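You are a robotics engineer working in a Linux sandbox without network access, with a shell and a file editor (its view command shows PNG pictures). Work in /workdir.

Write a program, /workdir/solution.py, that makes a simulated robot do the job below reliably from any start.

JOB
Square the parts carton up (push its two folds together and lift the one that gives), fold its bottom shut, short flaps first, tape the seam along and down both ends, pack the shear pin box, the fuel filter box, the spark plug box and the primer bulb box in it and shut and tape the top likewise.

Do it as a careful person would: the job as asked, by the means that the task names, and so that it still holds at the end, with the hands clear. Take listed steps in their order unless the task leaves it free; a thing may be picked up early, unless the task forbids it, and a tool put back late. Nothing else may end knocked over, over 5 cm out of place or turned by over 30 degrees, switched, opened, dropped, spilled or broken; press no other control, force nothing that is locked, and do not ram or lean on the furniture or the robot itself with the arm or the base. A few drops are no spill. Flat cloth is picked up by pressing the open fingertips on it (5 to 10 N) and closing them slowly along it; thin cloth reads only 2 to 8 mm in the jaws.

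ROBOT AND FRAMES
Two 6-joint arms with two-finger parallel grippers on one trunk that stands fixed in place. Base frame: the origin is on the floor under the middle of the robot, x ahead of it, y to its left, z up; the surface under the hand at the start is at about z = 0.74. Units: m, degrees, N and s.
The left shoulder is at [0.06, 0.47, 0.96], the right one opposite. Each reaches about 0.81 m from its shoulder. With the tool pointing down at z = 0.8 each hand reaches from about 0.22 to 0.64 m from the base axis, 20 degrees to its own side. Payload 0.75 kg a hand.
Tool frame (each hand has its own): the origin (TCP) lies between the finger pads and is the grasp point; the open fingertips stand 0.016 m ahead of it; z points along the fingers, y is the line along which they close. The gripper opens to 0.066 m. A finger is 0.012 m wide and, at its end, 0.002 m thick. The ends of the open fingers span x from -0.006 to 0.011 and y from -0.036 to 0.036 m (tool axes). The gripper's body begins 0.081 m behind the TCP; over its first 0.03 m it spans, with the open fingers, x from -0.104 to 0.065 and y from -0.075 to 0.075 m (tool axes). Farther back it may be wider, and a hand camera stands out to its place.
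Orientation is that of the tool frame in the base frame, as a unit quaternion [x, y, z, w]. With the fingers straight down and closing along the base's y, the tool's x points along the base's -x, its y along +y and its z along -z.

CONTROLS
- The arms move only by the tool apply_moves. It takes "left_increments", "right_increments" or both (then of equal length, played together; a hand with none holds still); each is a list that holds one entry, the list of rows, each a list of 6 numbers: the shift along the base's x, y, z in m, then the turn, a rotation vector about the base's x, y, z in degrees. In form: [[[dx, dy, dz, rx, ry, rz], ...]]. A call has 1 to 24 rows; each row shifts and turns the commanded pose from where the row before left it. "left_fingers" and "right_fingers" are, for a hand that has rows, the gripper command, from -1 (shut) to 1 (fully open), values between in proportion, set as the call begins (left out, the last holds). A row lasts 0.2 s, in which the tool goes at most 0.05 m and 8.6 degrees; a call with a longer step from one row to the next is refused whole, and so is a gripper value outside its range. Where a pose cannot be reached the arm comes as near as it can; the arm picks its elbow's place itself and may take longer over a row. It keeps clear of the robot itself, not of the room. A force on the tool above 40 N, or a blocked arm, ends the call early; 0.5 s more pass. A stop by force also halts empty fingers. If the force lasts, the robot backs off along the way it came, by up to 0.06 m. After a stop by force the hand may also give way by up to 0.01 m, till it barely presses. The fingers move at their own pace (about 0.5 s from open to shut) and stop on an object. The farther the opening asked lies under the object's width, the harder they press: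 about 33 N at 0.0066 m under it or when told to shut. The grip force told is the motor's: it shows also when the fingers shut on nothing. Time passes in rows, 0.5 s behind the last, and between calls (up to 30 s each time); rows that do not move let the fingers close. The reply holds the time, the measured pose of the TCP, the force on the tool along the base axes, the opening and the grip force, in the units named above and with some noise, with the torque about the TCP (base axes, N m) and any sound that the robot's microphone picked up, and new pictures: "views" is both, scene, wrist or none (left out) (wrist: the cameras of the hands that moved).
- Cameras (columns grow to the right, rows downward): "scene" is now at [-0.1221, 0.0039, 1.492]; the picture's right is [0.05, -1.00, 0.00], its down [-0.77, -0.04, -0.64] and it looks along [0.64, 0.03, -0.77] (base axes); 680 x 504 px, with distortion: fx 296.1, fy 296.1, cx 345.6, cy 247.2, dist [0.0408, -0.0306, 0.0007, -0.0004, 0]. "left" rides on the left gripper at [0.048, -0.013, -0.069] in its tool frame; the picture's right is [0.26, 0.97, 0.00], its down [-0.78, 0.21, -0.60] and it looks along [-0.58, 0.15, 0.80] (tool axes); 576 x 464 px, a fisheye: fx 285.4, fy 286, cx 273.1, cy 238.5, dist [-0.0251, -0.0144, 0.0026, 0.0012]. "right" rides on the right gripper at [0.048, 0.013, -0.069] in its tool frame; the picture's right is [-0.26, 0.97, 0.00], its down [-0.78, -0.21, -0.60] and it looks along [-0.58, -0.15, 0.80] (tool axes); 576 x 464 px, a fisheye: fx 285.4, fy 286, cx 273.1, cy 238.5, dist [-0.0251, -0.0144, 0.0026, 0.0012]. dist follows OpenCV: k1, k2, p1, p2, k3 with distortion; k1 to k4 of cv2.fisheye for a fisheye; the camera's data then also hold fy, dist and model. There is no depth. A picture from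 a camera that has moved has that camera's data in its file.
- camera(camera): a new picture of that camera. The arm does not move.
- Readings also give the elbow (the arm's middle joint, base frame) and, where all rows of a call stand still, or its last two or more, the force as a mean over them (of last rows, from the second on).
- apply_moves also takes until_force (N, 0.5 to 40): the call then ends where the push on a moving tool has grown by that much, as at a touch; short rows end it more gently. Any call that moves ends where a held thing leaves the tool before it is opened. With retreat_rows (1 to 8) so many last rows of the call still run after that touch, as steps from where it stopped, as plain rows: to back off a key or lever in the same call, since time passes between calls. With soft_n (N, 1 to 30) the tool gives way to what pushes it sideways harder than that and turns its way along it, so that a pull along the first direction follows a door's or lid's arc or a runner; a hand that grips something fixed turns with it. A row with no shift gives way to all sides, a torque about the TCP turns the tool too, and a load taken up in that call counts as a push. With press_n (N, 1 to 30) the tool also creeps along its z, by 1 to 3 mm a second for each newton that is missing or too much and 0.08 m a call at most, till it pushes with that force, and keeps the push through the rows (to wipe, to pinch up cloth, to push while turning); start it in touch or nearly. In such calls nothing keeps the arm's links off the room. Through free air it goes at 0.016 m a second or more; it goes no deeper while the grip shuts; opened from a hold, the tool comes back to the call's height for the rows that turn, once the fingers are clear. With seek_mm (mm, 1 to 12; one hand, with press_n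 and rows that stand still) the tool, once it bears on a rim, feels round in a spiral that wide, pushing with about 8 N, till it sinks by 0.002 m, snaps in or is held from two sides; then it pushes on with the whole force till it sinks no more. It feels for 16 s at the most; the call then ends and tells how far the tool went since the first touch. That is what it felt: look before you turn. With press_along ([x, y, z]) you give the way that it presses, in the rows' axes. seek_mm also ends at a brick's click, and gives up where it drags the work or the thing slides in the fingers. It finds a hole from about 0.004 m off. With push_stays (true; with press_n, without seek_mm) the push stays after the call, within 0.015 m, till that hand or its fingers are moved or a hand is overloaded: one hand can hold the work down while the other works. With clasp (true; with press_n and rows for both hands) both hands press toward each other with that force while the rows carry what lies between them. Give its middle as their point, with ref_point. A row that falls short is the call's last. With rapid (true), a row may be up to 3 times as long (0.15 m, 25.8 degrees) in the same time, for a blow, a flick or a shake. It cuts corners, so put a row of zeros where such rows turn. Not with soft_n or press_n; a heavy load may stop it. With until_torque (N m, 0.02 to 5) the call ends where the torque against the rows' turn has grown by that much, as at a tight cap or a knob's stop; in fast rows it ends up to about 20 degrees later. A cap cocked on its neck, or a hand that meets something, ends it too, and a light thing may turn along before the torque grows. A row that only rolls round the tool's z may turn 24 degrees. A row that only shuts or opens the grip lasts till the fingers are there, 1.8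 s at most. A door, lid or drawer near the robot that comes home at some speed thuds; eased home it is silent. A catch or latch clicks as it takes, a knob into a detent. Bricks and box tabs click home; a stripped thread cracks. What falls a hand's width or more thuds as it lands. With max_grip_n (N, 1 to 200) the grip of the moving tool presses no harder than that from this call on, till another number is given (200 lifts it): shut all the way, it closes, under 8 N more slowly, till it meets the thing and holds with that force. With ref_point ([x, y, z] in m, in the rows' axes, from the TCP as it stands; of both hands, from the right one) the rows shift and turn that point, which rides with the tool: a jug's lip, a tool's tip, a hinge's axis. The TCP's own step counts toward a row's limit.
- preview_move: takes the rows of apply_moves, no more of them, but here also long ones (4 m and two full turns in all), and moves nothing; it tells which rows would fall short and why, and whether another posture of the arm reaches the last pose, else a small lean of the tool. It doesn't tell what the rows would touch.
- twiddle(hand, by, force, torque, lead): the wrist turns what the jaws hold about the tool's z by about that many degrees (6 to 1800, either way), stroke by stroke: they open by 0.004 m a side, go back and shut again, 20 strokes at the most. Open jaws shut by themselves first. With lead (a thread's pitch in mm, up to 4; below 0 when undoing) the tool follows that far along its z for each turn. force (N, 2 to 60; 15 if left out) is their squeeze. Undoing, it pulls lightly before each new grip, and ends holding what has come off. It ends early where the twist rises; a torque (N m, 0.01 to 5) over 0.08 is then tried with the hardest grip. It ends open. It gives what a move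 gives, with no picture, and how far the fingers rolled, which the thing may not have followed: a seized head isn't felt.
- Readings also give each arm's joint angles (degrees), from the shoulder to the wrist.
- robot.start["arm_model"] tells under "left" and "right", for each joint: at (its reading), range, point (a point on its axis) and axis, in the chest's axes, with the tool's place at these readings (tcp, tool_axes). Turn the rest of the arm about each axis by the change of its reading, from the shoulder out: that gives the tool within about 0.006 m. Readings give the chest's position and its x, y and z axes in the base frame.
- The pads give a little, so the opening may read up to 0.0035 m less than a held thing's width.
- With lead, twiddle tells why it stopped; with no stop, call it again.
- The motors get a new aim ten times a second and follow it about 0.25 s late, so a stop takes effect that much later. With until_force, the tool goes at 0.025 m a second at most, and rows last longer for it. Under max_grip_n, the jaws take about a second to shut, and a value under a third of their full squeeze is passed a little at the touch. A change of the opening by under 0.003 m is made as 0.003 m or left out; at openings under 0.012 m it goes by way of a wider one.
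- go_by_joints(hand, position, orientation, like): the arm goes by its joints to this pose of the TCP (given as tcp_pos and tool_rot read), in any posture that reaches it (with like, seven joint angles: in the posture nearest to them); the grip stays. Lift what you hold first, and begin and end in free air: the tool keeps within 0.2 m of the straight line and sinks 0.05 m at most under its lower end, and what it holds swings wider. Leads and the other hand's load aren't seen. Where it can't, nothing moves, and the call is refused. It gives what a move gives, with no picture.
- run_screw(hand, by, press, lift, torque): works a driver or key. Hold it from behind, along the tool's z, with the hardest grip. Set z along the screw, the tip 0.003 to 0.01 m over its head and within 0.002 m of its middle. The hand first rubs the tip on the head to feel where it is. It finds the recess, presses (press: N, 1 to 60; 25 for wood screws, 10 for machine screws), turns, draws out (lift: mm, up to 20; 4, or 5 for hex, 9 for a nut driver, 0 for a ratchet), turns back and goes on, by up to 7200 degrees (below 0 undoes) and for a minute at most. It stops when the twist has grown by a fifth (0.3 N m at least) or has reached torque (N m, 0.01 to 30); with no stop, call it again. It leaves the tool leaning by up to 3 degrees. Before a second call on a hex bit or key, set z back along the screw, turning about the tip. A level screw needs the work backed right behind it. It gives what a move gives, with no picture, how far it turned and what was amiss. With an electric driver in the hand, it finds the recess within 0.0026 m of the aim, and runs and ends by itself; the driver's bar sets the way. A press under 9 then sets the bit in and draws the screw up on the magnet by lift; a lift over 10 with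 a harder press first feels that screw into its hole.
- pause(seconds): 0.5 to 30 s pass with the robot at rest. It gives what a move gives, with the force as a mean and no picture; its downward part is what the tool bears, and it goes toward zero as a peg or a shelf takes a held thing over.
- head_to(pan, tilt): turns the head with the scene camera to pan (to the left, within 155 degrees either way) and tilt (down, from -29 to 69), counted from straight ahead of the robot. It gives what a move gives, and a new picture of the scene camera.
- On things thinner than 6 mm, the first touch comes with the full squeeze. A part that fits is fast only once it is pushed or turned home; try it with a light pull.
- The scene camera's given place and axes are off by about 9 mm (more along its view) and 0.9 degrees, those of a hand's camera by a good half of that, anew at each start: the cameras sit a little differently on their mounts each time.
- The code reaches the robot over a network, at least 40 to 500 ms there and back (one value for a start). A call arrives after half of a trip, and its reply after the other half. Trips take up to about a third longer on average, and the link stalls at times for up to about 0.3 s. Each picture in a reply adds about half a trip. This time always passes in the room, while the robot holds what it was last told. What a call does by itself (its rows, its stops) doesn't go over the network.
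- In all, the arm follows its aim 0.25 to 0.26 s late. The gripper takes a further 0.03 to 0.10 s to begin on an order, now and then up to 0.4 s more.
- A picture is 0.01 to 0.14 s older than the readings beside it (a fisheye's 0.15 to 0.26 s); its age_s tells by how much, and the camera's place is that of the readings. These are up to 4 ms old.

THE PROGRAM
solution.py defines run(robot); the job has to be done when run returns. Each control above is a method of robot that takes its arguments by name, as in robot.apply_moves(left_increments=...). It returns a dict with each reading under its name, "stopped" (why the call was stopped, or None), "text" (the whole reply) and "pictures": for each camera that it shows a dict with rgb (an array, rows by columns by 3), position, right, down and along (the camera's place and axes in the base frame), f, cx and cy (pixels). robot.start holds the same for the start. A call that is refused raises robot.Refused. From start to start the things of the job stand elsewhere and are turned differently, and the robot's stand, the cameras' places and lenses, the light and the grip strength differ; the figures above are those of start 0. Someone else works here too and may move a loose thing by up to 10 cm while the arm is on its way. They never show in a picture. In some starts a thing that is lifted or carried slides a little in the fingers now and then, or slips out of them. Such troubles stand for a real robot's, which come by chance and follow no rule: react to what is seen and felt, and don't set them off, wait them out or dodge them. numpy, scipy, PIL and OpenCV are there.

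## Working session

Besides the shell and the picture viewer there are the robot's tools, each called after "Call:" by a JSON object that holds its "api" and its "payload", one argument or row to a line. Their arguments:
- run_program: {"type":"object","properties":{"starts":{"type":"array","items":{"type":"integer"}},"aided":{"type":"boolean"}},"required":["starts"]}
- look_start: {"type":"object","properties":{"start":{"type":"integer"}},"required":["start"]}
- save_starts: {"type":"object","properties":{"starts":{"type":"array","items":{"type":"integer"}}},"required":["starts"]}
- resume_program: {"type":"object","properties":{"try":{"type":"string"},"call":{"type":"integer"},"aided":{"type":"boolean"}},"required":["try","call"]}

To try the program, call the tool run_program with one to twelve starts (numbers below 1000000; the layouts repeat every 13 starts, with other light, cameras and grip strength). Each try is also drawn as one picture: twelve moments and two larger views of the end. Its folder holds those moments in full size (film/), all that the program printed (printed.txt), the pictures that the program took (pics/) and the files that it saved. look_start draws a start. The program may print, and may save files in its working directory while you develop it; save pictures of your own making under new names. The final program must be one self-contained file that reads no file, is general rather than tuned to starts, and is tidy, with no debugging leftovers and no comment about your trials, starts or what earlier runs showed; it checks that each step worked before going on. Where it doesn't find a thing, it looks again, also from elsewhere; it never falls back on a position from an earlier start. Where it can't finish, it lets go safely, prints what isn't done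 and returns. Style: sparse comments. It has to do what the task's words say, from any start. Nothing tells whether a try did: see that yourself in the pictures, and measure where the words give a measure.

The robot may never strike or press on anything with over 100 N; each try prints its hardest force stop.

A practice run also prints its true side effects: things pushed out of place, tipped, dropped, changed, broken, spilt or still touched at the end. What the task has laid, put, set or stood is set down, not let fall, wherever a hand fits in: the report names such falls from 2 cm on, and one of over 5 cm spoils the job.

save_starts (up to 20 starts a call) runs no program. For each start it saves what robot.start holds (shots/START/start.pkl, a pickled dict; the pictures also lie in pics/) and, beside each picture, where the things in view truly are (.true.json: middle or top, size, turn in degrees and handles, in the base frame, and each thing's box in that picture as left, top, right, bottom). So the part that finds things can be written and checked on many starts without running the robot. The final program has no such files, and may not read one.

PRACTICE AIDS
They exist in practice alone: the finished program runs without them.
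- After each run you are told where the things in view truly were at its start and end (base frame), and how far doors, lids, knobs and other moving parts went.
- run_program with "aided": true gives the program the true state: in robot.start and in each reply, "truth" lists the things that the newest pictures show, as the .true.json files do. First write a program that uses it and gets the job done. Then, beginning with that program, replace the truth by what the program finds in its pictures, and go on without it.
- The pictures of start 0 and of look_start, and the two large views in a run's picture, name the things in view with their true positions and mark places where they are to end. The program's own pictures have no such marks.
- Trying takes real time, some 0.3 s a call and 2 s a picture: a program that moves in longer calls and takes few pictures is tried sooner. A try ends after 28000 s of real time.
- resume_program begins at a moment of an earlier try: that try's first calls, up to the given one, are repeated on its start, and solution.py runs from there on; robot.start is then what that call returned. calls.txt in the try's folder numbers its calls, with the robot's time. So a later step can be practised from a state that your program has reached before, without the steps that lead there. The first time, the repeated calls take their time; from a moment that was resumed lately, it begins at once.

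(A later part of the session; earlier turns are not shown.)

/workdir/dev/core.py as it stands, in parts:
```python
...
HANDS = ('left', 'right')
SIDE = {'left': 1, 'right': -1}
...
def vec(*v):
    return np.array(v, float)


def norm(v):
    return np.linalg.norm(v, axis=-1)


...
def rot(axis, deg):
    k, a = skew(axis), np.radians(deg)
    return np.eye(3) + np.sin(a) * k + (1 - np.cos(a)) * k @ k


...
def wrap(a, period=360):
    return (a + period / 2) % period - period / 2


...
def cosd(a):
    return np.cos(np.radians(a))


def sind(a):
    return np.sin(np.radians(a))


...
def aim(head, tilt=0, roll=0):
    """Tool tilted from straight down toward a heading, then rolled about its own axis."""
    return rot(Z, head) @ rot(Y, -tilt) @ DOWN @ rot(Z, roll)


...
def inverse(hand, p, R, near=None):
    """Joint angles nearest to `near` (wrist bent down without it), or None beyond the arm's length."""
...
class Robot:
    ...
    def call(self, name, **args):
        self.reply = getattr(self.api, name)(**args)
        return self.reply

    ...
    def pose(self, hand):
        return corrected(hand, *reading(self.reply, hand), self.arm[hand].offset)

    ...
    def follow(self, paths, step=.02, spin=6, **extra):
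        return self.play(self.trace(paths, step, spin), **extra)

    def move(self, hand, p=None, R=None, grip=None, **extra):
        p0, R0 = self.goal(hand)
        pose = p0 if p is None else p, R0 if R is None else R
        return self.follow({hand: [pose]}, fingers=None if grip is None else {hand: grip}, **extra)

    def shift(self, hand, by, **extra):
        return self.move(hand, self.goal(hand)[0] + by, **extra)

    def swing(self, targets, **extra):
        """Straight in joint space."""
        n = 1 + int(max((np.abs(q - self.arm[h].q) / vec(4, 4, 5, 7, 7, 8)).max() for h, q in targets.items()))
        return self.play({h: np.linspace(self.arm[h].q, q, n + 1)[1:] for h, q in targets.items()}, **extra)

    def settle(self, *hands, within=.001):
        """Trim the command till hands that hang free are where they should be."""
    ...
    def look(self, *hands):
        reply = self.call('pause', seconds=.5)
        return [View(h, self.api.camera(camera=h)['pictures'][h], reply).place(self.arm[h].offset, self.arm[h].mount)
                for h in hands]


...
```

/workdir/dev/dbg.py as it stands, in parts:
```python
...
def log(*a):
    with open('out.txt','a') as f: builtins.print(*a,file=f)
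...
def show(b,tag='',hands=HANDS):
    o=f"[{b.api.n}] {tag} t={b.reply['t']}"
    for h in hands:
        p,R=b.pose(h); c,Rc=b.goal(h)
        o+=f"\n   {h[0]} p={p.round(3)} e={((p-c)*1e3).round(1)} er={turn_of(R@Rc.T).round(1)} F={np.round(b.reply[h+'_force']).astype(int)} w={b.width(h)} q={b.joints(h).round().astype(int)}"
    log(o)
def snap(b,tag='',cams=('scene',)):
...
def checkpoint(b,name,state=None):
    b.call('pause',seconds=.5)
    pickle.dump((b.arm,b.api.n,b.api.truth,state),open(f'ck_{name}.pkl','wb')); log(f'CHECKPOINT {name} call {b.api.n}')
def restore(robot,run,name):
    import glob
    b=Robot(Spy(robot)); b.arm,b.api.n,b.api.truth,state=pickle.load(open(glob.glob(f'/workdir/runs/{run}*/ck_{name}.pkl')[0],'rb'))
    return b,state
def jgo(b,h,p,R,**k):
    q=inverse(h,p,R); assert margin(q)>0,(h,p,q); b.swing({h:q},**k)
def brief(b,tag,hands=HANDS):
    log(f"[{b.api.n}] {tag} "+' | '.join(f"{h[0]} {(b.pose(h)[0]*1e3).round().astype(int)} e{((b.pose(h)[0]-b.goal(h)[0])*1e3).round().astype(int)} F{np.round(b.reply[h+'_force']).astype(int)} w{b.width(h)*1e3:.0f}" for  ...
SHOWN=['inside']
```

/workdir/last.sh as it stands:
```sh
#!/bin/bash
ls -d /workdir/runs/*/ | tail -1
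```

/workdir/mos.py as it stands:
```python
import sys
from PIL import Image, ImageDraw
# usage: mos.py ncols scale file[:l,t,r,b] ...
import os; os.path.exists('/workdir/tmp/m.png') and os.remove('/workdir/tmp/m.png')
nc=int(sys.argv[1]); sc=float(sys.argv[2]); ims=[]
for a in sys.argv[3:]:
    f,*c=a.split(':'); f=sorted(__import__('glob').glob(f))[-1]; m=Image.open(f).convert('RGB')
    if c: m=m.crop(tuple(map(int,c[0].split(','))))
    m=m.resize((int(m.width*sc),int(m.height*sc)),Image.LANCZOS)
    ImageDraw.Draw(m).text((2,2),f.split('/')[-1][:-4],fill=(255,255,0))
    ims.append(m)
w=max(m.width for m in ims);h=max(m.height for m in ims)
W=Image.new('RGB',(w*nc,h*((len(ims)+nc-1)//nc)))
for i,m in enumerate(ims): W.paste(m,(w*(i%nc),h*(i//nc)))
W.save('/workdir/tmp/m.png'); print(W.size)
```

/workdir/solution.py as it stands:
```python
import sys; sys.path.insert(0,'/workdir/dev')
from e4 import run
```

View /workdir/tmp/m.png

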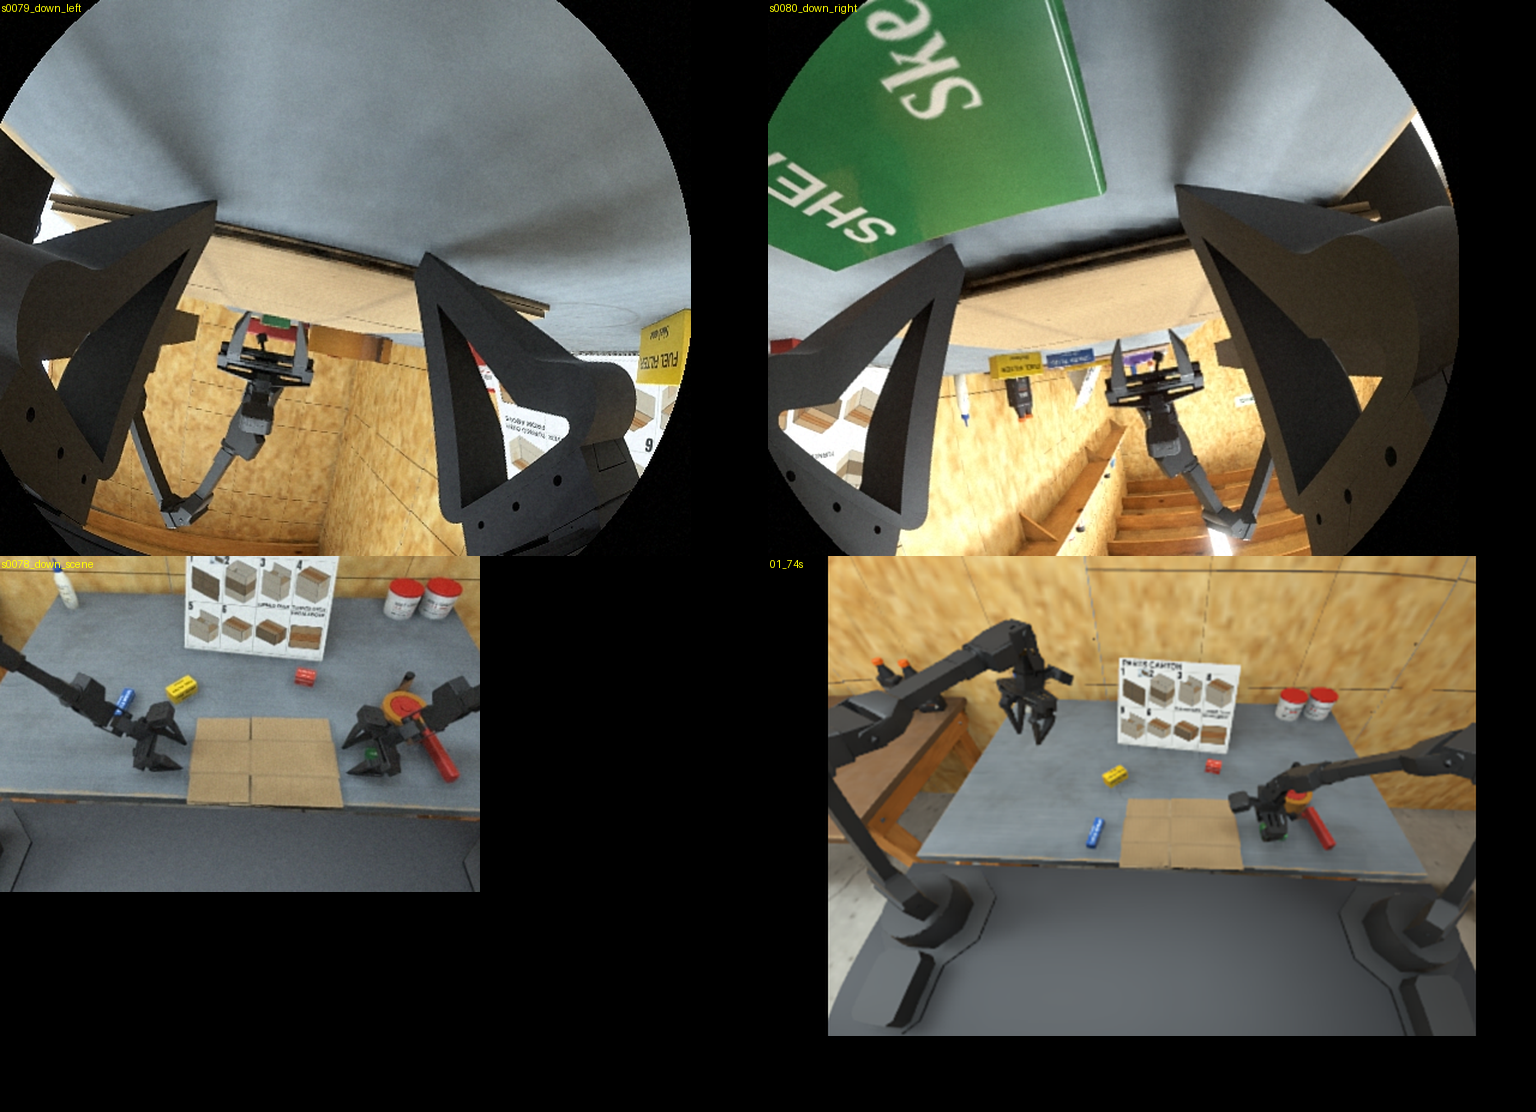

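```bash
cd /workdir && cat > dev/e4.py <<'E'
from dbg import *
import dbg
OFF=vec(.0055,-.005,.0045)
def carry(b,h,name,to):
    for k in range(3):
        t=b.api.truth[name]; c=np.array(t['centre'])+OFF; hd=-SIDE[h]*30; hd=hd+wrap(t['yaw']-hd,180)
        R=aim(hd); jgo(b,h,c+Z*.1,R,fingers={h:1}); b.move(h,c+Z*.04); b.settle(h); b.look(h); log(name,t['centre'],b.api.truth[name]['centre'],b.api.truth[name]['yaw'])
        if norm(np.array(b.api.truth[name]['centre'])+OFF-c)<.003: break
    b.move(h,vec(c[0],c[1],.766)); brief(b,'at',[h])
    b.move(h,grip=-1,max_grip_n=12,hold=14); brief(b,'grip',[h]); b.shift(h,Z*.06)
    b.move(h,vec(*to,.82)); b.move(h,vec(*to,.767)); b.move(h,grip=1,hold=3,max_grip_n=200); b.shift(h,Z*.12)
def run(robot):
    b,_=restore(robot,'009','cal')
    carry(b,'right','shear pin box',(.55,-.25)); carry(b,'left','spark plug box',(.5,.32))
    checkpoint(b,'clear')
    c=vec(.347,-.041,.74)+OFF; RL,RR=aim(-90,45),aim(90,30)
    tcp=lambda tip,R: tip-R@vec(-.006,0,.016)
    l=c+Y*.17+Z*(.012*sind(45)+.002); r=c-Y*.17+Z*(.012*sind(30)+.002)
    b.swing({'left':inverse('left',tcp(l,RL)+vec(0,.02,.08),RL),'right':inverse('right',tcp(r,RR)+vec(0,-.02,.08),RR)})
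    b.follow({'left':[(tcp(l,RL)+vec(0,.012,.005),RL)],'right':[(tcp(r,RR)+vec(0,-.012,.005),RR)]}); b.settle(*HANDS); brief(b,'above')
    b.follow({'left':[(tcp(l,RL)+vec(0,.004,.0),RL)],'right':[(tcp(r,RR)+vec(0,-.004,.0),RR)]},step=.005); brief(b,'down')
    b.follow({'left':[(tcp(l,RL)+vec(0,-.008,.0),RL)],'right':[(tcp(r,RR)+vec(0,.008,.0),RR)]},step=.005); brief(b,'push'); snap(b,'push',('scene','left','right'))
    for a in (6,12,20,30,45,60,75,90):
        p=r+Y*(.14*(1-cosd(a))+.008)+Z*(.14*(sind(a)-sind(2))-.01*a/90)
        b.move('right',tcp(p,RR),step=.005); brief(b,f'a{a}'); snap(b,f'a{a}')
    checkpoint(b,'sq')
    b.shift('right',vec(0,-.03,0),step=.005); snap(b,'rel1'); b.shift('right',vec(0,-.06,0),step=.005); snap(b,'rel2'); b.call('pause',seconds=10); snap(b,'rel3')
E
```

```text
(no output)
```

Call:
{"api": "resume_program", "payload": {
  "try": "009_start0",
  "call": 46,
  "aided": true
}}

```text
start 0: the program ran to its end; ended at 176 s after 64 calls; force stops 0; side effects: none; picture: runs/013_start0/film.png
truly, at the start (base frame, m): shear pin box middle [0.334, -0.263, 0.752], turned -90.0 degrees; parts carton inside top [0.304, 0.028, 0.813], turned -89.0 degrees; fuel filter box middle [0.548, 0.179, 0.758], turned 134.0 degrees; spark plug box middle [0.325, 0.206, 0.753], turned 172.0 degrees; primer bulb box middle [0.612, -0.16, 0.756], turned -104.0 degrees; parts carton back wall middle [0.348, -0.111, 0.751], turned to 178.0 degrees (shut 90.0, open 0.0); parts carton back bottom flap middle [0.264, -0.112, 0.751], turned to 0.0 degrees (shut 90.0, open 0.0); parts carton back top flap middle [0.431, -0.11, 0.751], turned to 0.0 degrees (shut 90.0, open 0.0); parts carton left wall middle [0.346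, 0.059, 0.748], turned to 2.0 degrees (shut 90.0, open 0.0); parts carton left bottom flap middle [0.266, 0.058, 0.748], turned to 0.0 degrees (shut 90.0, open 0.0); parts carton front bottom flap middle [0.262, 0.028, 0.742], turned to 0.0 degrees (shut 90.0, open 0.0); parts carton front top flap middle [0.43, 0.03, 0.742], turned to 0.0 degrees (shut 90.0, open 0.0); parts carton left top flap middle [0.426, 0.06, 0.748], turned to 0.0 degrees (shut 90.0, open 0.0); red tape gun middle [0.445, -0.406, 0.769], turned 10.0 degrees
truly, at the end (base frame, m): parts carton middle [0.347, 0.022, 0.742], turned -90.0 degrees; shear pin box middle [0.548, -0.242, 0.752], turned -90.0 degrees; parts carton inside top [0.305, 0.022, 0.813], turned -90.0 degrees; fuel filter box middle [0.548, 0.179, 0.758], turned 134.0 degrees; spark plug box middle [0.496, 0.326, 0.753], turned 172.0 degrees; primer bulb box middle [0.612, -0.16, 0.756], turned -104.0 degrees; parts carton left wall middle [0.346, 0.072, 0.793], turned to 42.8 degrees (shut 90.0, open 0.0); parts carton back wall middle [0.347, -0.08, 0.841], turned to 137.2 degrees (shut 90.0, open 0.0); parts carton right wall middle [0.348, -0.13, 0.79], turned to 42.8 degrees (shut 90.0, open 0.0); parts carton left bottom flap middle [0.266, 0.072, 0.793], turned to 0.0 degrees (shut 90.0, open 0.0); parts carton left top flap middle [0.426, 0.073, 0.793], turned to 0.0 degrees (shut 90.0, open 0.0); parts carton back top flap middle [0.431, -0.08, 0.841], turned to 0.0 degrees (shut 90.0, open 0.0); parts carton right top flap middle [0.428, -0.13, 0.79], turned to -0.0 degrees (shut 90.0, open 0.0); parts carton back bottom flap middle [0.264, -0.081, 0.841], turned to 0.0 degrees (shut 90.0, open 0.0); parts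 carton right bottom flap middle [0.268, -0.131, 0.79], turned to -0.0 degrees (shut 90.0, open 0.0); parts carton front bottom flap middle [0.263, 0.022, 0.742], turned to 0.2 degrees (shut 90.0, open 0.0)
truly, parts that move: parts carton back wall turns from 90 (shut) to 0 (open) degrees: 178 at the start, 85.1 to 178 on the way, 137.2 at the end; parts carton back bottom flap turns from 90 (shut) to 0 (open) degrees: 0 at the start, 0 to 0 on the way, 0 at the end; parts carton back top flap turns from 90 (shut) to 0 (open) degrees: 0 at the start, 0 to 0 on the way, 0 at the end; parts carton left wall turns from 90 (shut) to 0 (open) degrees: 2 at the start, 2 to 94.9 on the way, 42.8 at the end; parts carton left bottom flap turns from 90 (shut) to 0 (open) degrees: 0 at the start, 0 to 0 on the way, 0 at the end; parts carton front bottom flap turns from 90 (shut) to 0 (open) degrees: 0 at the start, 0 to 0.2 on the way, 0.2 at the end; parts carton front top flap turns from 90 (shut) to 0 (open) degrees: 0 at the start, 0 to 0 on the way, 0 at the end; parts carton left top flap turns from 90 (shut) to 0 (open) degrees: 0 at the start, 0 to 0 on the way, 0 at the end
```

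```bash
cd /workdir && cat $(./last.sh)out.txt | cut -c1-200
```

```text
shear pin box [0.334, -0.263, 0.752] [0.352, -0.312, 0.752] -91.0
shear pin box [0.352, -0.312, 0.752] [0.352, -0.312, 0.752] -91.0
[56] at r [ 357 -318  767] e[ 0 -1  1] F[0 1 0] w66
[57] grip r [ 356 -319  765] e[-1 -2 -1] F[-2 -2 -2] w44
spark plug box [0.325, 0.206, 0.753] [0.325, 0.206, 0.753] 172.0
[70] at l [330 201 767] e[-1  0  1] F[ 0  0 -1] w66
[71] grip l [329 202 764] e[-1  1 -2] F[ 0 -2 -2] w25
CHECKPOINT clear call 77
[82] above l [353 151 768] e[0 0 0] F[0 0 0] w66 | r [ 353 -241  769] e[0 0 0] F[1 1 0] w66
[83] down l [352 145 762] e[-1  2  0] F[-3  4  2] w66 | r [ 352 -233  762] e[-1  0 -1] F[-1 -2  1] w66
[84] push l [355 135 762] e[3 4 0] F[-1  6  1] w66 | r [ 352 -223  762] e[-1 -2 -1] F[ 0 -2  2] w66
   [87] push bw=178 lw=2 rw=2 | inside [0.304, 0.028, 0.813] y-89.0 t
[88] a6 l [355 134 762] e[2 3 0] F[1 6 1] w66 | r [ 354 -223  770] e[ 1 -2 -3] F[ 1 -4 -2] w66
   [89] a6 bw=178 lw=2 rw=2 | inside [0.304, 0.029, 0.815] y-89.0 t
[90] a12 l [355 134 763] e[2 3 0] F[1 6 1] w66 | r [ 354 -222  783] e[ 2 -4 -3] F[ 2 -3 -2] w66
   [91] a12 bw=178 lw=2 rw=2 | inside [0.304, 0.031, 0.819] y-89.0 t
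[92] a20 l [355 134 762] e[2 3 0] F[0 8 4] w66 | r [ 355 -220  800] e[ 3 -7 -4] F[  4 -10  -1] w66
   [93] a20 bw=178 lw=2 rw=2 | inside [0.304, 0.036, 0.824] y-89.0 t
[94] a30 l [355 136 762] e[3 4 0] F[ 1 10  5] w66 | r [ 358 -216  819] e[  6 -14  -6] F[  1 -19   1] w66
   [95] a30 bw=178 lw=2 rw=2 | inside [0.304, 0.041, 0.829] y-89.0 t
[96] a45 l [356 136 762] e[3 4 0] F[2 8 3] w66 | r [ 358 -185  854] e[ 5 -5  1] F[ 3 -7  4] w66
   [97] a45 bw=137 lw=43 rw=43 | inside [0.305, 0.027, 0.813] y-89.0 t
[98] a60 l [356 136 762] e[3 5 0] F[2 7 2] w66 | r [ 358 -152  881] e[ 5 -1  8] F[ 1 -5  8] w66
   [99] a60 bw=119 lw=61 rw=61 | inside [0.305, 0.025, 0.813] y-89.0 t
[100] a75 l [356 137 762] e[4 5 0] F[1 9 2] w66 | r [ 359 -117  895] e[ 7  0 10] F[ 2 -7 10] w66
   [101] a75 bw=103 lw=77 rw=77 | inside [0.305, 0.025, 0.813] y-89.0 t
[102] a90 l [355 135 762] e[2 4 0] F[1 5 0] w66 | r [358 -78 899] e[ 5  3 10] F[ 1 -2  7] w66
   [103] a90 bw=85 lw=95 rw=95 | inside [0.305, 0.022, 0.813] y-90.0 t
CHECKPOINT sq call 104
   [106] rel1 bw=98 lw=82 rw=82 | inside [0.304, 0.022, 0.813] y-90.0 t
   [108] rel2 bw=137 lw=43 rw=43 | inside [0.305, 0.022, 0.813] y-90.0 t
   [110] rel3 bw=137 lw=43 rw=43 | inside [0.305, 0.022, 0.813] y-90.0 t
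```

```bash
cd /workdir
cat > dev/e5.py <<'E'
from dbg import *
OFF=vec(.0055,-.005,.0045)
def run(robot):
    b,_=restore(robot,'013','clear'); h='right'
    t=b.api.truth['red tape gun']; c=np.array(t['centre'])+OFF; u=rot(Z,t['yaw'])[:,0]; v=np.cross(Z,u)
    head=c+u*.13-v*.03
    for k,(hd,tl,d) in enumerate([(10,-30,.12),(-60,10,.1),(80,20,.1),(-40,-30,.1)]):
        R=aim(hd,tl); look=R@vec(-.58,-.15,.8); cam=head-look*(d+.06); p=cam-R@vec(.048,.013,-.069); p[2]=max(p[2],.84)
        try: jgo(b,h,p,R)
        except AssertionError as e: log(e); continue
        b.call('pause',seconds=.5); snap(b,f'g{k}',('right',))
E
sed -i 's/from e[0-9a-z]* import/from e5 import/' solution.py; cat solution.py
```

```text
import sys; sys.path.insert(0,'/workdir/dev')
from e5 import run
```

Call:
{"api": "resume_program", "payload": {
  "try": "013_start0",
  "call": 77,
  "aided": true
}}

```text
start 0: the program ran to its end; ended at 142 s after 10 calls; force stops 0; side effects: none; picture: runs/014_start0/film.png
truly, at the start (base frame, m): shear pin box middle [0.334, -0.263, 0.752], turned -90.0 degrees; parts carton inside top [0.304, 0.028, 0.813], turned -89.0 degrees; fuel filter box middle [0.548, 0.179, 0.758], turned 134.0 degrees; spark plug box middle [0.325, 0.206, 0.753], turned 172.0 degrees; primer bulb box middle [0.612, -0.16, 0.756], turned -104.0 degrees; parts carton back wall middle [0.348, -0.111, 0.751], turned to 178.0 degrees (shut 90.0, open 0.0); parts carton back bottom flap middle [0.264, -0.112, 0.751], turned to 0.0 degrees (shut 90.0, open 0.0); parts carton back top flap middle [0.431, -0.11, 0.751], turned to 0.0 degrees (shut 90.0, open 0.0); parts carton left wall middle [0.346, 0.059, 0.748], turned to 2.0 degrees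 (shut 90.0, open 0.0); parts carton left bottom flap middle [0.266, 0.058, 0.748], turned to 0.0 degrees (shut 90.0, open 0.0); parts carton front bottom flap middle [0.262, 0.028, 0.742], turned to 0.0 degrees (shut 90.0, open 0.0); parts carton front top flap middle [0.43, 0.03, 0.742], turned to 0.0 degrees (shut 90.0, open 0.0); parts carton left top flap middle [0.426, 0.06, 0.748], turned to 0.0 degrees (shut 90.0, open 0.0); red tape gun middle [0.445, -0.406, 0.769], turned 10.0 degrees
truly, at the end (base frame, m): parts carton middle [0.346, 0.029, 0.742], turned -89.0 degrees; shear pin box middle [0.547, -0.242, 0.752], turned -90.0 degrees; parts carton inside top [0.304, 0.028, 0.813], turned -89.0 degrees; fuel filter box middle [0.548, 0.179, 0.758], turned 134.0 degrees; spark plug box middle [0.496, 0.326, 0.753], turned 172.0 degrees; primer bulb box middle [0.612, -0.16, 0.756], turned -104.0 degrees; red tape gun middle [0.445, -0.406, 0.769], turned 10.0 degrees; parts carton left top flap middle [0.426, 0.06, 0.748], turned to 0.0 degrees (shut 90.0, open 0.0); parts carton right top flap middle [0.428, -0.14, 0.744], turned to -0.0 degrees (shut 90.0, open 0.0); parts carton left wall middle [0.346, 0.059, 0.748], turned to 2.0 degrees (shut 90.0, open 0.0); parts carton front top flap middle [0.43, 0.03, 0.742], turned to 0.0 degrees (shut 90.0, open 0.0); parts carton back top flap middle [0.431, -0.11, 0.751], turned to 0.0 degrees (shut 90.0, open 0.0); parts carton right wall middle [0.348, -0.142, 0.744], turned to 2.0 degrees (shut 90.0, open 0.0); parts carton left bottom flap middle [0.266, 0.058, 0.748], turned to 0.0 degrees (shut 90.0, open 0.0); parts carton back wall middle [0.348, -0.111, 0.751], turned to 178.0 degrees (shut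 90.0, open 0.0); plastic tub middle [0.956, -0.5, 0.788], turned -79.0 degrees
truly, parts that move: parts carton back wall turns from 90 (shut) to 0 (open) degrees: 178 at the start, 178 to 178 on the way, 178 at the end; parts carton back bottom flap turns from 90 (shut) to 0 (open) degrees: 0 at the start, 0 to 0 on the way, 0 at the end; parts carton back top flap turns from 90 (shut) to 0 (open) degrees: 0 at the start, 0 to 0 on the way, 0 at the end; parts carton left wall turns from 90 (shut) to 0 (open) degrees: 2 at the start, 2 to 2 on the way, 2 at the end; parts carton left bottom flap turns from 90 (shut) to 0 (open) degrees: 0 at the start, 0 to 0 on the way, 0 at the end; parts carton front bottom flap turns from 90 (shut) to 0 (open) degrees: 0 at the start, 0 to 0 on the way, 0 at the end; parts carton front top flap turns from 90 (shut) to 0 (open) degrees: 0 at the start, 0 to 0 on the way, 0 at the end; parts carton left top flap turns from 90 (shut) to 0 (open) degrees: 0 at the start, 0 to 0 on the way, 0 at the end
```

```bash
cd /workdir && D=$(./last.sh); cat ${D}out.txt | cut -c1-200; python3 mos.py 2 1.3 ${D}s*g*.png
```

```text
('right', array([ 0.5701, -0.4062,  0.8667]), None)
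   [80] g1 bw=178 lw=2 | inside [0.304, 0.028, 0.813] y-89.0 t
   [84] g2 bw=178 lw=2 | inside [0.304, 0.028, 0.813] y-89.0 t
   [87] g3 bw=178 lw=2 rw=2 | inside [0.304, 0.028, 0.813] y-89.0 t
(1496, 1206)
```

View /workdir/tmp/m.png

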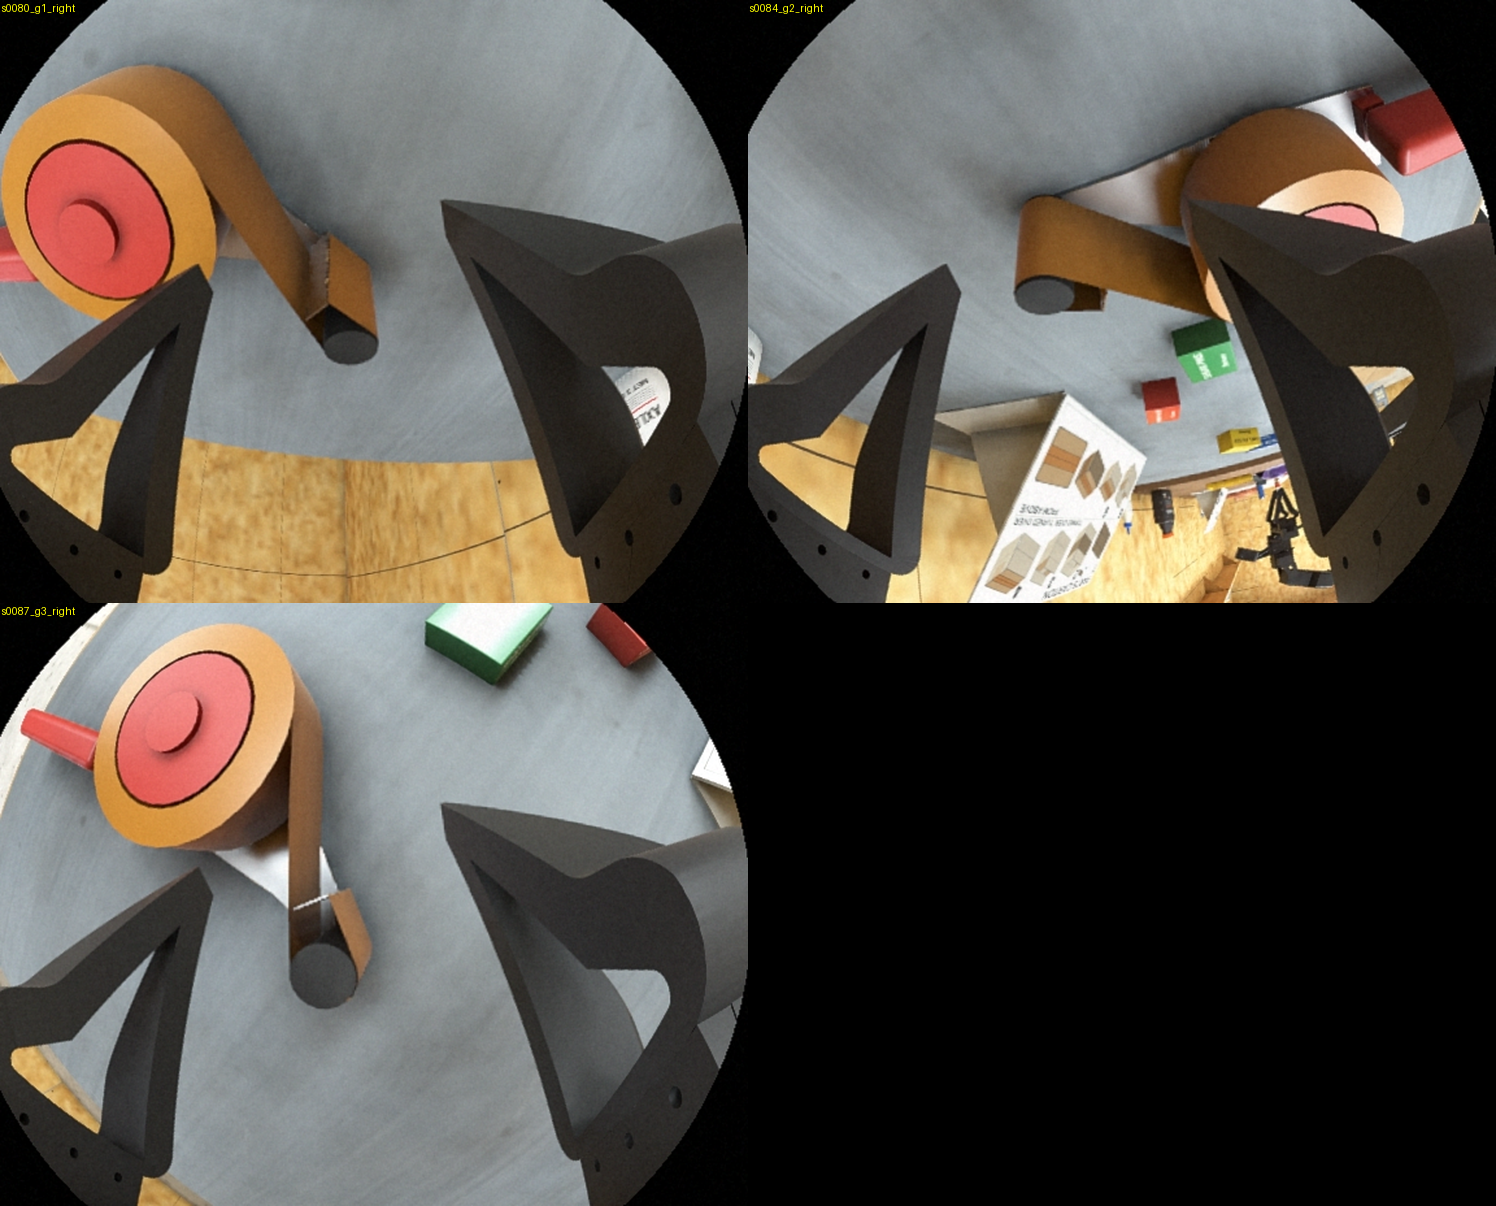

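```bash
cd /workdir && cat > dev/e5.py <<'E'
from dbg import *
import dbg
OFF=vec(.0055,-.005,.0045)
dbg.SHOWN[:]=['red tape gun']
def gunpose(T,r,hd,phi):
    d=rot(Z,hd)[:,0]; u=cosd(phi)*d+sind(phi)*Z; w=np.cross(Z,d); G=np.column_stack([u,np.cross(w,u),w])
    return r+G@T[0],G@T[1]
def run(robot):
    b,_=restore(robot,'013','clear'); h='right'
    t=b.api.truth['red tape gun']; c=np.array(t['centre'])+OFF; G=rot(Z,t['yaw'])
    roller=c+G@vec(.141,-.05,0); p=c+G@vec(-.058,-.018,0); R=aim(t['yaw'])
    jgo(b,h,p+Z*.12,R); b.move(h,p+Z*.045); b.settle(h); b.move(h,p); brief(b,'at',[h]); b.move(h,grip=-1,hold=6); brief(b,'grip',[h]); snap(b,'grip',('right',))
    p,R=b.pose(h); T=G.T@(p-roller),G.T@R
    b.shift(h,Z*.12,step=.01); b.call('pause',seconds=2); brief(b,'up',[h]); snap(b,'up',('right','scene'))
    q=inverse('left',vec(.3,.2,.95),aim(-70,60)); b.swing({'left':q})
    r=vec(.5,-.25,.7445+.0125)
    b.move(h,*gunpose(T,r+Z*.08,180,-90)); b.settle(h); show(b,'vert',[h]); snap(b,'vert',('right','scene','left'))
    checkpoint(b,'gun',T)
    for dz in (.01,.003,-.002,-.006):
        b.move(h,*gunpose(T,r+Z*dz,180,-90),step=.01); brief(b,f'dz{dz}',[h])
    snap(b,'touch',('right','scene','left'))
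    for dx in (.02,.05,.1):
        b.move(h,*gunpose(T,r-Z*.006-X*dx,180,-90),step=.005); brief(b,f'dx{dx}',[h]); snap(b,f'dx{int(dx*100)}',('right','scene'))
    for ph in (-60,-45,-35,-25):
        b.follow({h:[gunpose(T,r-Z*.006-X*.1,180,ph)]},spin=3); brief(b,f'ph{ph}',[h]); snap(b,f'ph{-ph}',('right','scene'))
    b.shift(h,vec(-.02,0,.05),step=.005); brief(b,'lift',[h]); snap(b,'lift',('right','scene','left'))
E
```

```text
(no output)
```

Call:
{"api": "resume_program", "payload": {
  "try": "013_start0",
  "call": 77,
  "aided": true
}}

```text
start 0: the program crashed; ended at 181 s after 43 calls; force stops 0; side effects: parcel gun is still touched; picture: runs/015_start0/film.png
truly, at the start (base frame, m): shear pin box middle [0.334, -0.263, 0.752], turned -90.0 degrees; parts carton inside top [0.304, 0.028, 0.813], turned -89.0 degrees; fuel filter box middle [0.548, 0.179, 0.758], turned 134.0 degrees; spark plug box middle [0.325, 0.206, 0.753], turned 172.0 degrees; primer bulb box middle [0.612, -0.16, 0.756], turned -104.0 degrees; parts carton back wall middle [0.348, -0.111, 0.751], turned to 178.0 degrees (shut 90.0, open 0.0); parts carton back bottom flap middle [0.264, -0.112, 0.751], turned to 0.0 degrees (shut 90.0, open 0.0); parts carton back top flap middle [0.431, -0.11, 0.751], turned to 0.0 degrees (shut 90.0, open 0.0); parts carton left wall middle [0.346, 0.059, 0.748], turned to 2.0 degrees (shut 90.0, open 0.0); parts carton left bottom flap middle [0.266, 0.058, 0.748], turned to 0.0 degrees (shut 90.0, open 0.0); parts carton front bottom flap middle [0.262, 0.028, 0.742], turned to 0.0 degrees (shut 90.0, open 0.0); parts carton front top flap middle [0.43, 0.03, 0.742], turned to 0.0 degrees (shut 90.0,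 open 0.0); parts carton left top flap middle [0.426, 0.06, 0.748], turned to 0.0 degrees (shut 90.0, open 0.0); red tape gun middle [0.445, -0.406, 0.769], turned 10.0 degrees
truly, at the end (base frame, m): parts carton middle [0.368, 0.033, 0.742], turned -116.0 degrees; shear pin box middle [0.547, -0.243, 0.753], turned -90.0 degrees; parts carton inside top [0.33, 0.052, 0.813], turned -116.0 degrees; fuel filter box middle [0.548, 0.179, 0.758], turned 134.0 degrees; spark plug box middle [0.496, 0.326, 0.753], turned 172.0 degrees; primer bulb box middle [0.612, -0.16, 0.756], turned -104.0 degrees; red tape gun middle [0.554, -0.24, 0.844], turned 175.0 degrees; parts carton left bottom flap middle [0.309, 0.095, 0.748], turned to 0.0 degrees (shut 90.0, open 0.0); parts carton front bottom flap middle [0.292, 0.07, 0.742], turned to 0.0 degrees (shut 90.0, open 0.0); parts carton left wall middle [0.381, 0.061, 0.748], turned to 2.0 degrees (shut 90.0, open 0.0); parts carton back top flap middle [0.383, -0.129, 0.751], turned to 0.0 degrees (shut 90.0, open 0.0); parts carton left top flap middle [0.453, 0.026, 0.748], turned to 0.0 degrees (shut 90.0, open 0.0); leaflet middle [0.812, -0.019, 0.873], turned -96.0 degrees; parts carton front top flap middle [0.443, -0.003, 0.742], turned to 0.0 degrees (shut 90.0, open 0.0); parts carton back bottom flap middle [0.232, -0.057, 0.751], turned to 0.0 degrees (shut 90.0, open 0.0); parts carton back wall middle [0.307, -0.093, 0.751], turned to 178.0 degrees (shut 90.0, open 0.0)
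truly, parts that move: parts carton back wall turns from 90 (shut) to 0 (open) degrees: 178 at the start, 178 to 178 on the way, 178 at the end; parts carton back bottom flap turns from 90 (shut) to 0 (open) degrees: 0 at the start, 0 to 0 on the way, 0 at the end; parts carton back top flap turns from 90 (shut) to 0 (open) degrees: 0 at the start, 0 to 0 on the way, 0 at the end; parts carton left wall turns from 90 (shut) to 0 (open) degrees: 2 at the start, 2 to 2 on the way, 2 at the end; parts carton left bottom flap turns from 90 (shut) to 0 (open) degrees: 0 at the start, 0 to 0 on the way, 0 at the end; parts carton front bottom flap turns from 90 (shut) to 0 (open) degrees: 0 at the start, 0 to 0 on the way, 0 at the end; parts carton front top flap turns from 90 (shut) to 0 (open) degrees: 0 at the start, 0 to 0 on the way, 0 at the end; parts carton left top flap turns from 90 (shut) to 0 (open) degrees: 0 at the start, 0 to 0 on the way, 0 at the end
Traceback (most recent call last):
  File "/workdir/dev/e5.py", line 25, in run
    b.follow({h:[gunpose(T,r-Z*.006-X*.1,180,ph)]},spin=3); brief(b,f'ph{ph}',[h]); snap(b,f'ph{-ph}',('right','scene'))
    ~~~~~~~~^^^^^^^^^^^^^^^^^^^^^^^^^^^^^^^^^^^^^^^^^^^^^^
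  File "/workdir/dev/core.py", line 297, in follow
    return self.play(self.trace(paths, step, spin), **extra)
                     ~~~~~~~~~~^^^^^^^^^^^^^^^^^^^
  File "/workdir/dev/core.py", line 292, in trace
    raise Failed(f'the {h} hand does not reach {np.round(p0 + t * d, 3)}')
core.Failed: the right hand does not reach [ 0.594 -0.249  0.806]
```

```bash
cd /workdir && D=$(./last.sh); cat ${D}out.txt | cut -c1-200; python3 mos.py 4 .75 ${D}s*{grip,up,vert,touch,dx10,ph35,lift}_right.png ${D}s*lift_left.png ${D}s*{vert,dx10,ph35,lift}_scene.png:300,100,680,400
```

```text
[80] at r [ 396 -439  773] e[ 0  0 -1] F[-3 -1 -1] w66
[81] grip r [ 396 -438  773] e[ 0  0 -1] F[ 1  0 -1] w22
   [82] grip bw=178 lw=2 | red tape gun [0.445, -0.408, 0.769] y12.0 t0
[84] up r [ 393 -440  888] e[-3 -1 -6] F[ 4  0 -5] w22
   [86] up bw=178 lw=2 rw=2 | red tape gun [0.444, -0.411, 0.878] y11.0 t5
[91] vert t=153.0
   r p=[ 0.532 -0.25   1.036] e=[-0.1 -0.2  0.3] er=[ 0.1 -0.   0. ] F=[-1  1 -5] w=0.0216 q=[ 3 32 87 91 88 61]
   [94] vert bw=178 lw=2 | red tape gun [0.549, -0.24, 0.979] y95.0 t96
CHECKPOINT gun call 95
[96] dz0.01 r [ 533 -250  969] e[1 0 3] F[-3 -1 -3] w22
[97] dz0.003 r [ 533 -250  961] e[1 0 1] F[-1  1 -5] w22
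[98] dz-0.002 r [ 533 -250  958] e[0 0 4] F[-1  2 -4] w22
[99] dz-0.006 r [ 532 -250  955] e[-1  0  5] F[ 2 -1 -4] w22
   [102] touch bw=178 lw=2 | red tape gun [0.548, -0.24, 0.897] y89.0 t96
[103] dx0.02 r [ 514 -250  951] e[ 1 -1  1] F[ 4  0 -6] w22
   [105] dx2 bw=178 lw=2 | red tape gun [0.529, -0.24, 0.894] y96.0 t96
[106] dx0.05 r [ 482 -249  951] e[0 0 1] F[ 4  1 -6] w22
   [108] dx5 bw=178 lw=2 | red tape gun [0.498, -0.24, 0.895] y93.0 t96
[109] dx0.1 r [ 435 -250  951] e[ 2 -1  0] F[ 6 -1 -6] w22
   [111] dx10 bw=178 lw=2 | red tape gun [0.45, -0.241, 0.894] y95.0 t96
[112] ph-60 r [ 528 -251  911] e[ 0 -2  4] F[-3 -1 -4] w22
   [114] ph60 bw=178 lw=2 | red tape gun [0.514, -0.241, 0.853] y169.0 t95
[115] ph-45 r [ 571 -250  902] e[ 7  0 33] F[-4 -1 13] w22
   [117] ph45 bw=178 lw=2 | red tape gun [0.54, -0.24, 0.85] y174.0 t94
[118] ph-35 r [ 594 -251  887] e[12 -1 48] F[-4  0 20] w23
   [120] ph35 bw=178 lw=2 | red tape gun [0.554, -0.24, 0.844] y175.0 t93Traceback (most recent call last):
  File "/workdir/mos.py", line 7, in <module>
    f,*c=a.split(':'); f=sorted(__import__('glob').glob(f))[-1]; m=Image.open(f).convert('RGB')
                         ~~~~~~~~~~~~~~~~~~~~~~~~~~~~~~~~~~^^^^
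IndexError: list index out of range
```

View /workdir/tmp/m.png

```text
The path /workdir/tmp/m.png does not exist. Please provide a valid path.
```

```bash
cd /workdir && D=$(./last.sh); python3 mos.py 3 .9 ${D}s*{up,touch,dx10,ph60,ph45,ph35}_right.png ${D}s*{dx10,ph60,ph35}_scene.png:200,80,680,400
```

```text
(1554, 1251)
```

View /workdir/tmp/m.png

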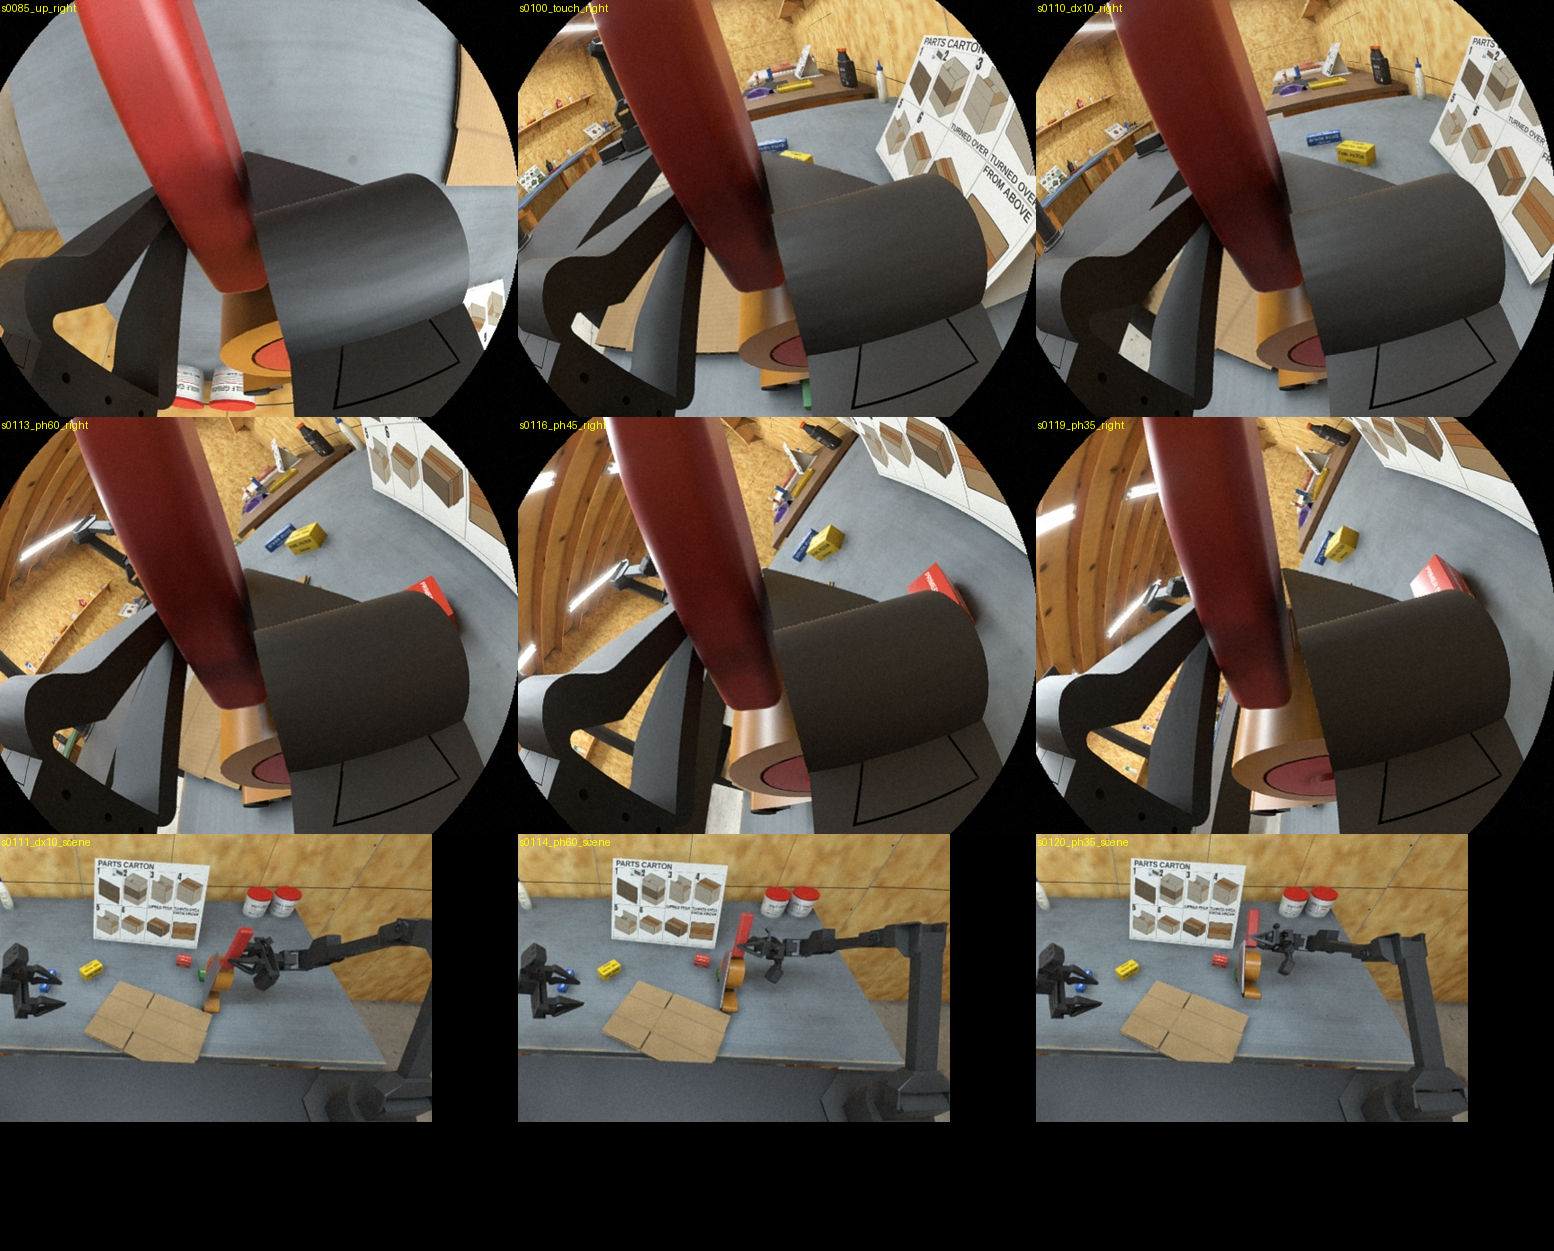

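```bash
cd /workdir && cat >> dev/dbg.py <<'E'
def gunpose(T,r,hd,phi):
    d=rot(Z,hd)[:,0]; u=cosd(phi)*d+sind(phi)*Z; w=np.cross(Z,d); G=np.column_stack([u,np.cross(w,u),w])
    return r+G@T[0],G@T[1]
E
cat > dev/e5.py <<'E'
from dbg import *
import dbg
dbg.SHOWN[:]=['red tape gun']
def run(robot):
    b,T=restore(robot,'015','gun'); h='right'
    r=vec(.47,-.34,.7445+.0125); P=lambda dx,dz,ph: gunpose(T,r+vec(-dx,0,dz),180,ph)
    b.move(h,*P(0,.05,-90)); b.move('left',vec(.42,-.12,.86),aim(-75,70))
    for dz in (.01,0,-.005,-.01,-.015):
        b.move(h,*P(0,dz,-90),step=.01); brief(b,f'dz{dz}',[h])
    snap(b,'touch',('right','left'))
    for dx in (.02,.05,.1):
        b.move(h,*P(dx,-.015,-90),step=.005); brief(b,f'dx{dx}',[h]); snap(b,f'dx{int(dx*100)}',('left','scene'))
    checkpoint(b,'laid',T)
    for ph in (-75,-60,-50,-42,-35,-28):
        b.follow({h:[P(.1,-.013,ph)]},spin=3); brief(b,f'ph{ph}',[h]); snap(b,f'ph{-ph}',('left','scene'))
    b.shift(h,vec(-.02,0,.05),step=.005); brief(b,'lift',[h]); snap(b,'lift',('right','scene','left'))
E
```

```text
(no output)
```

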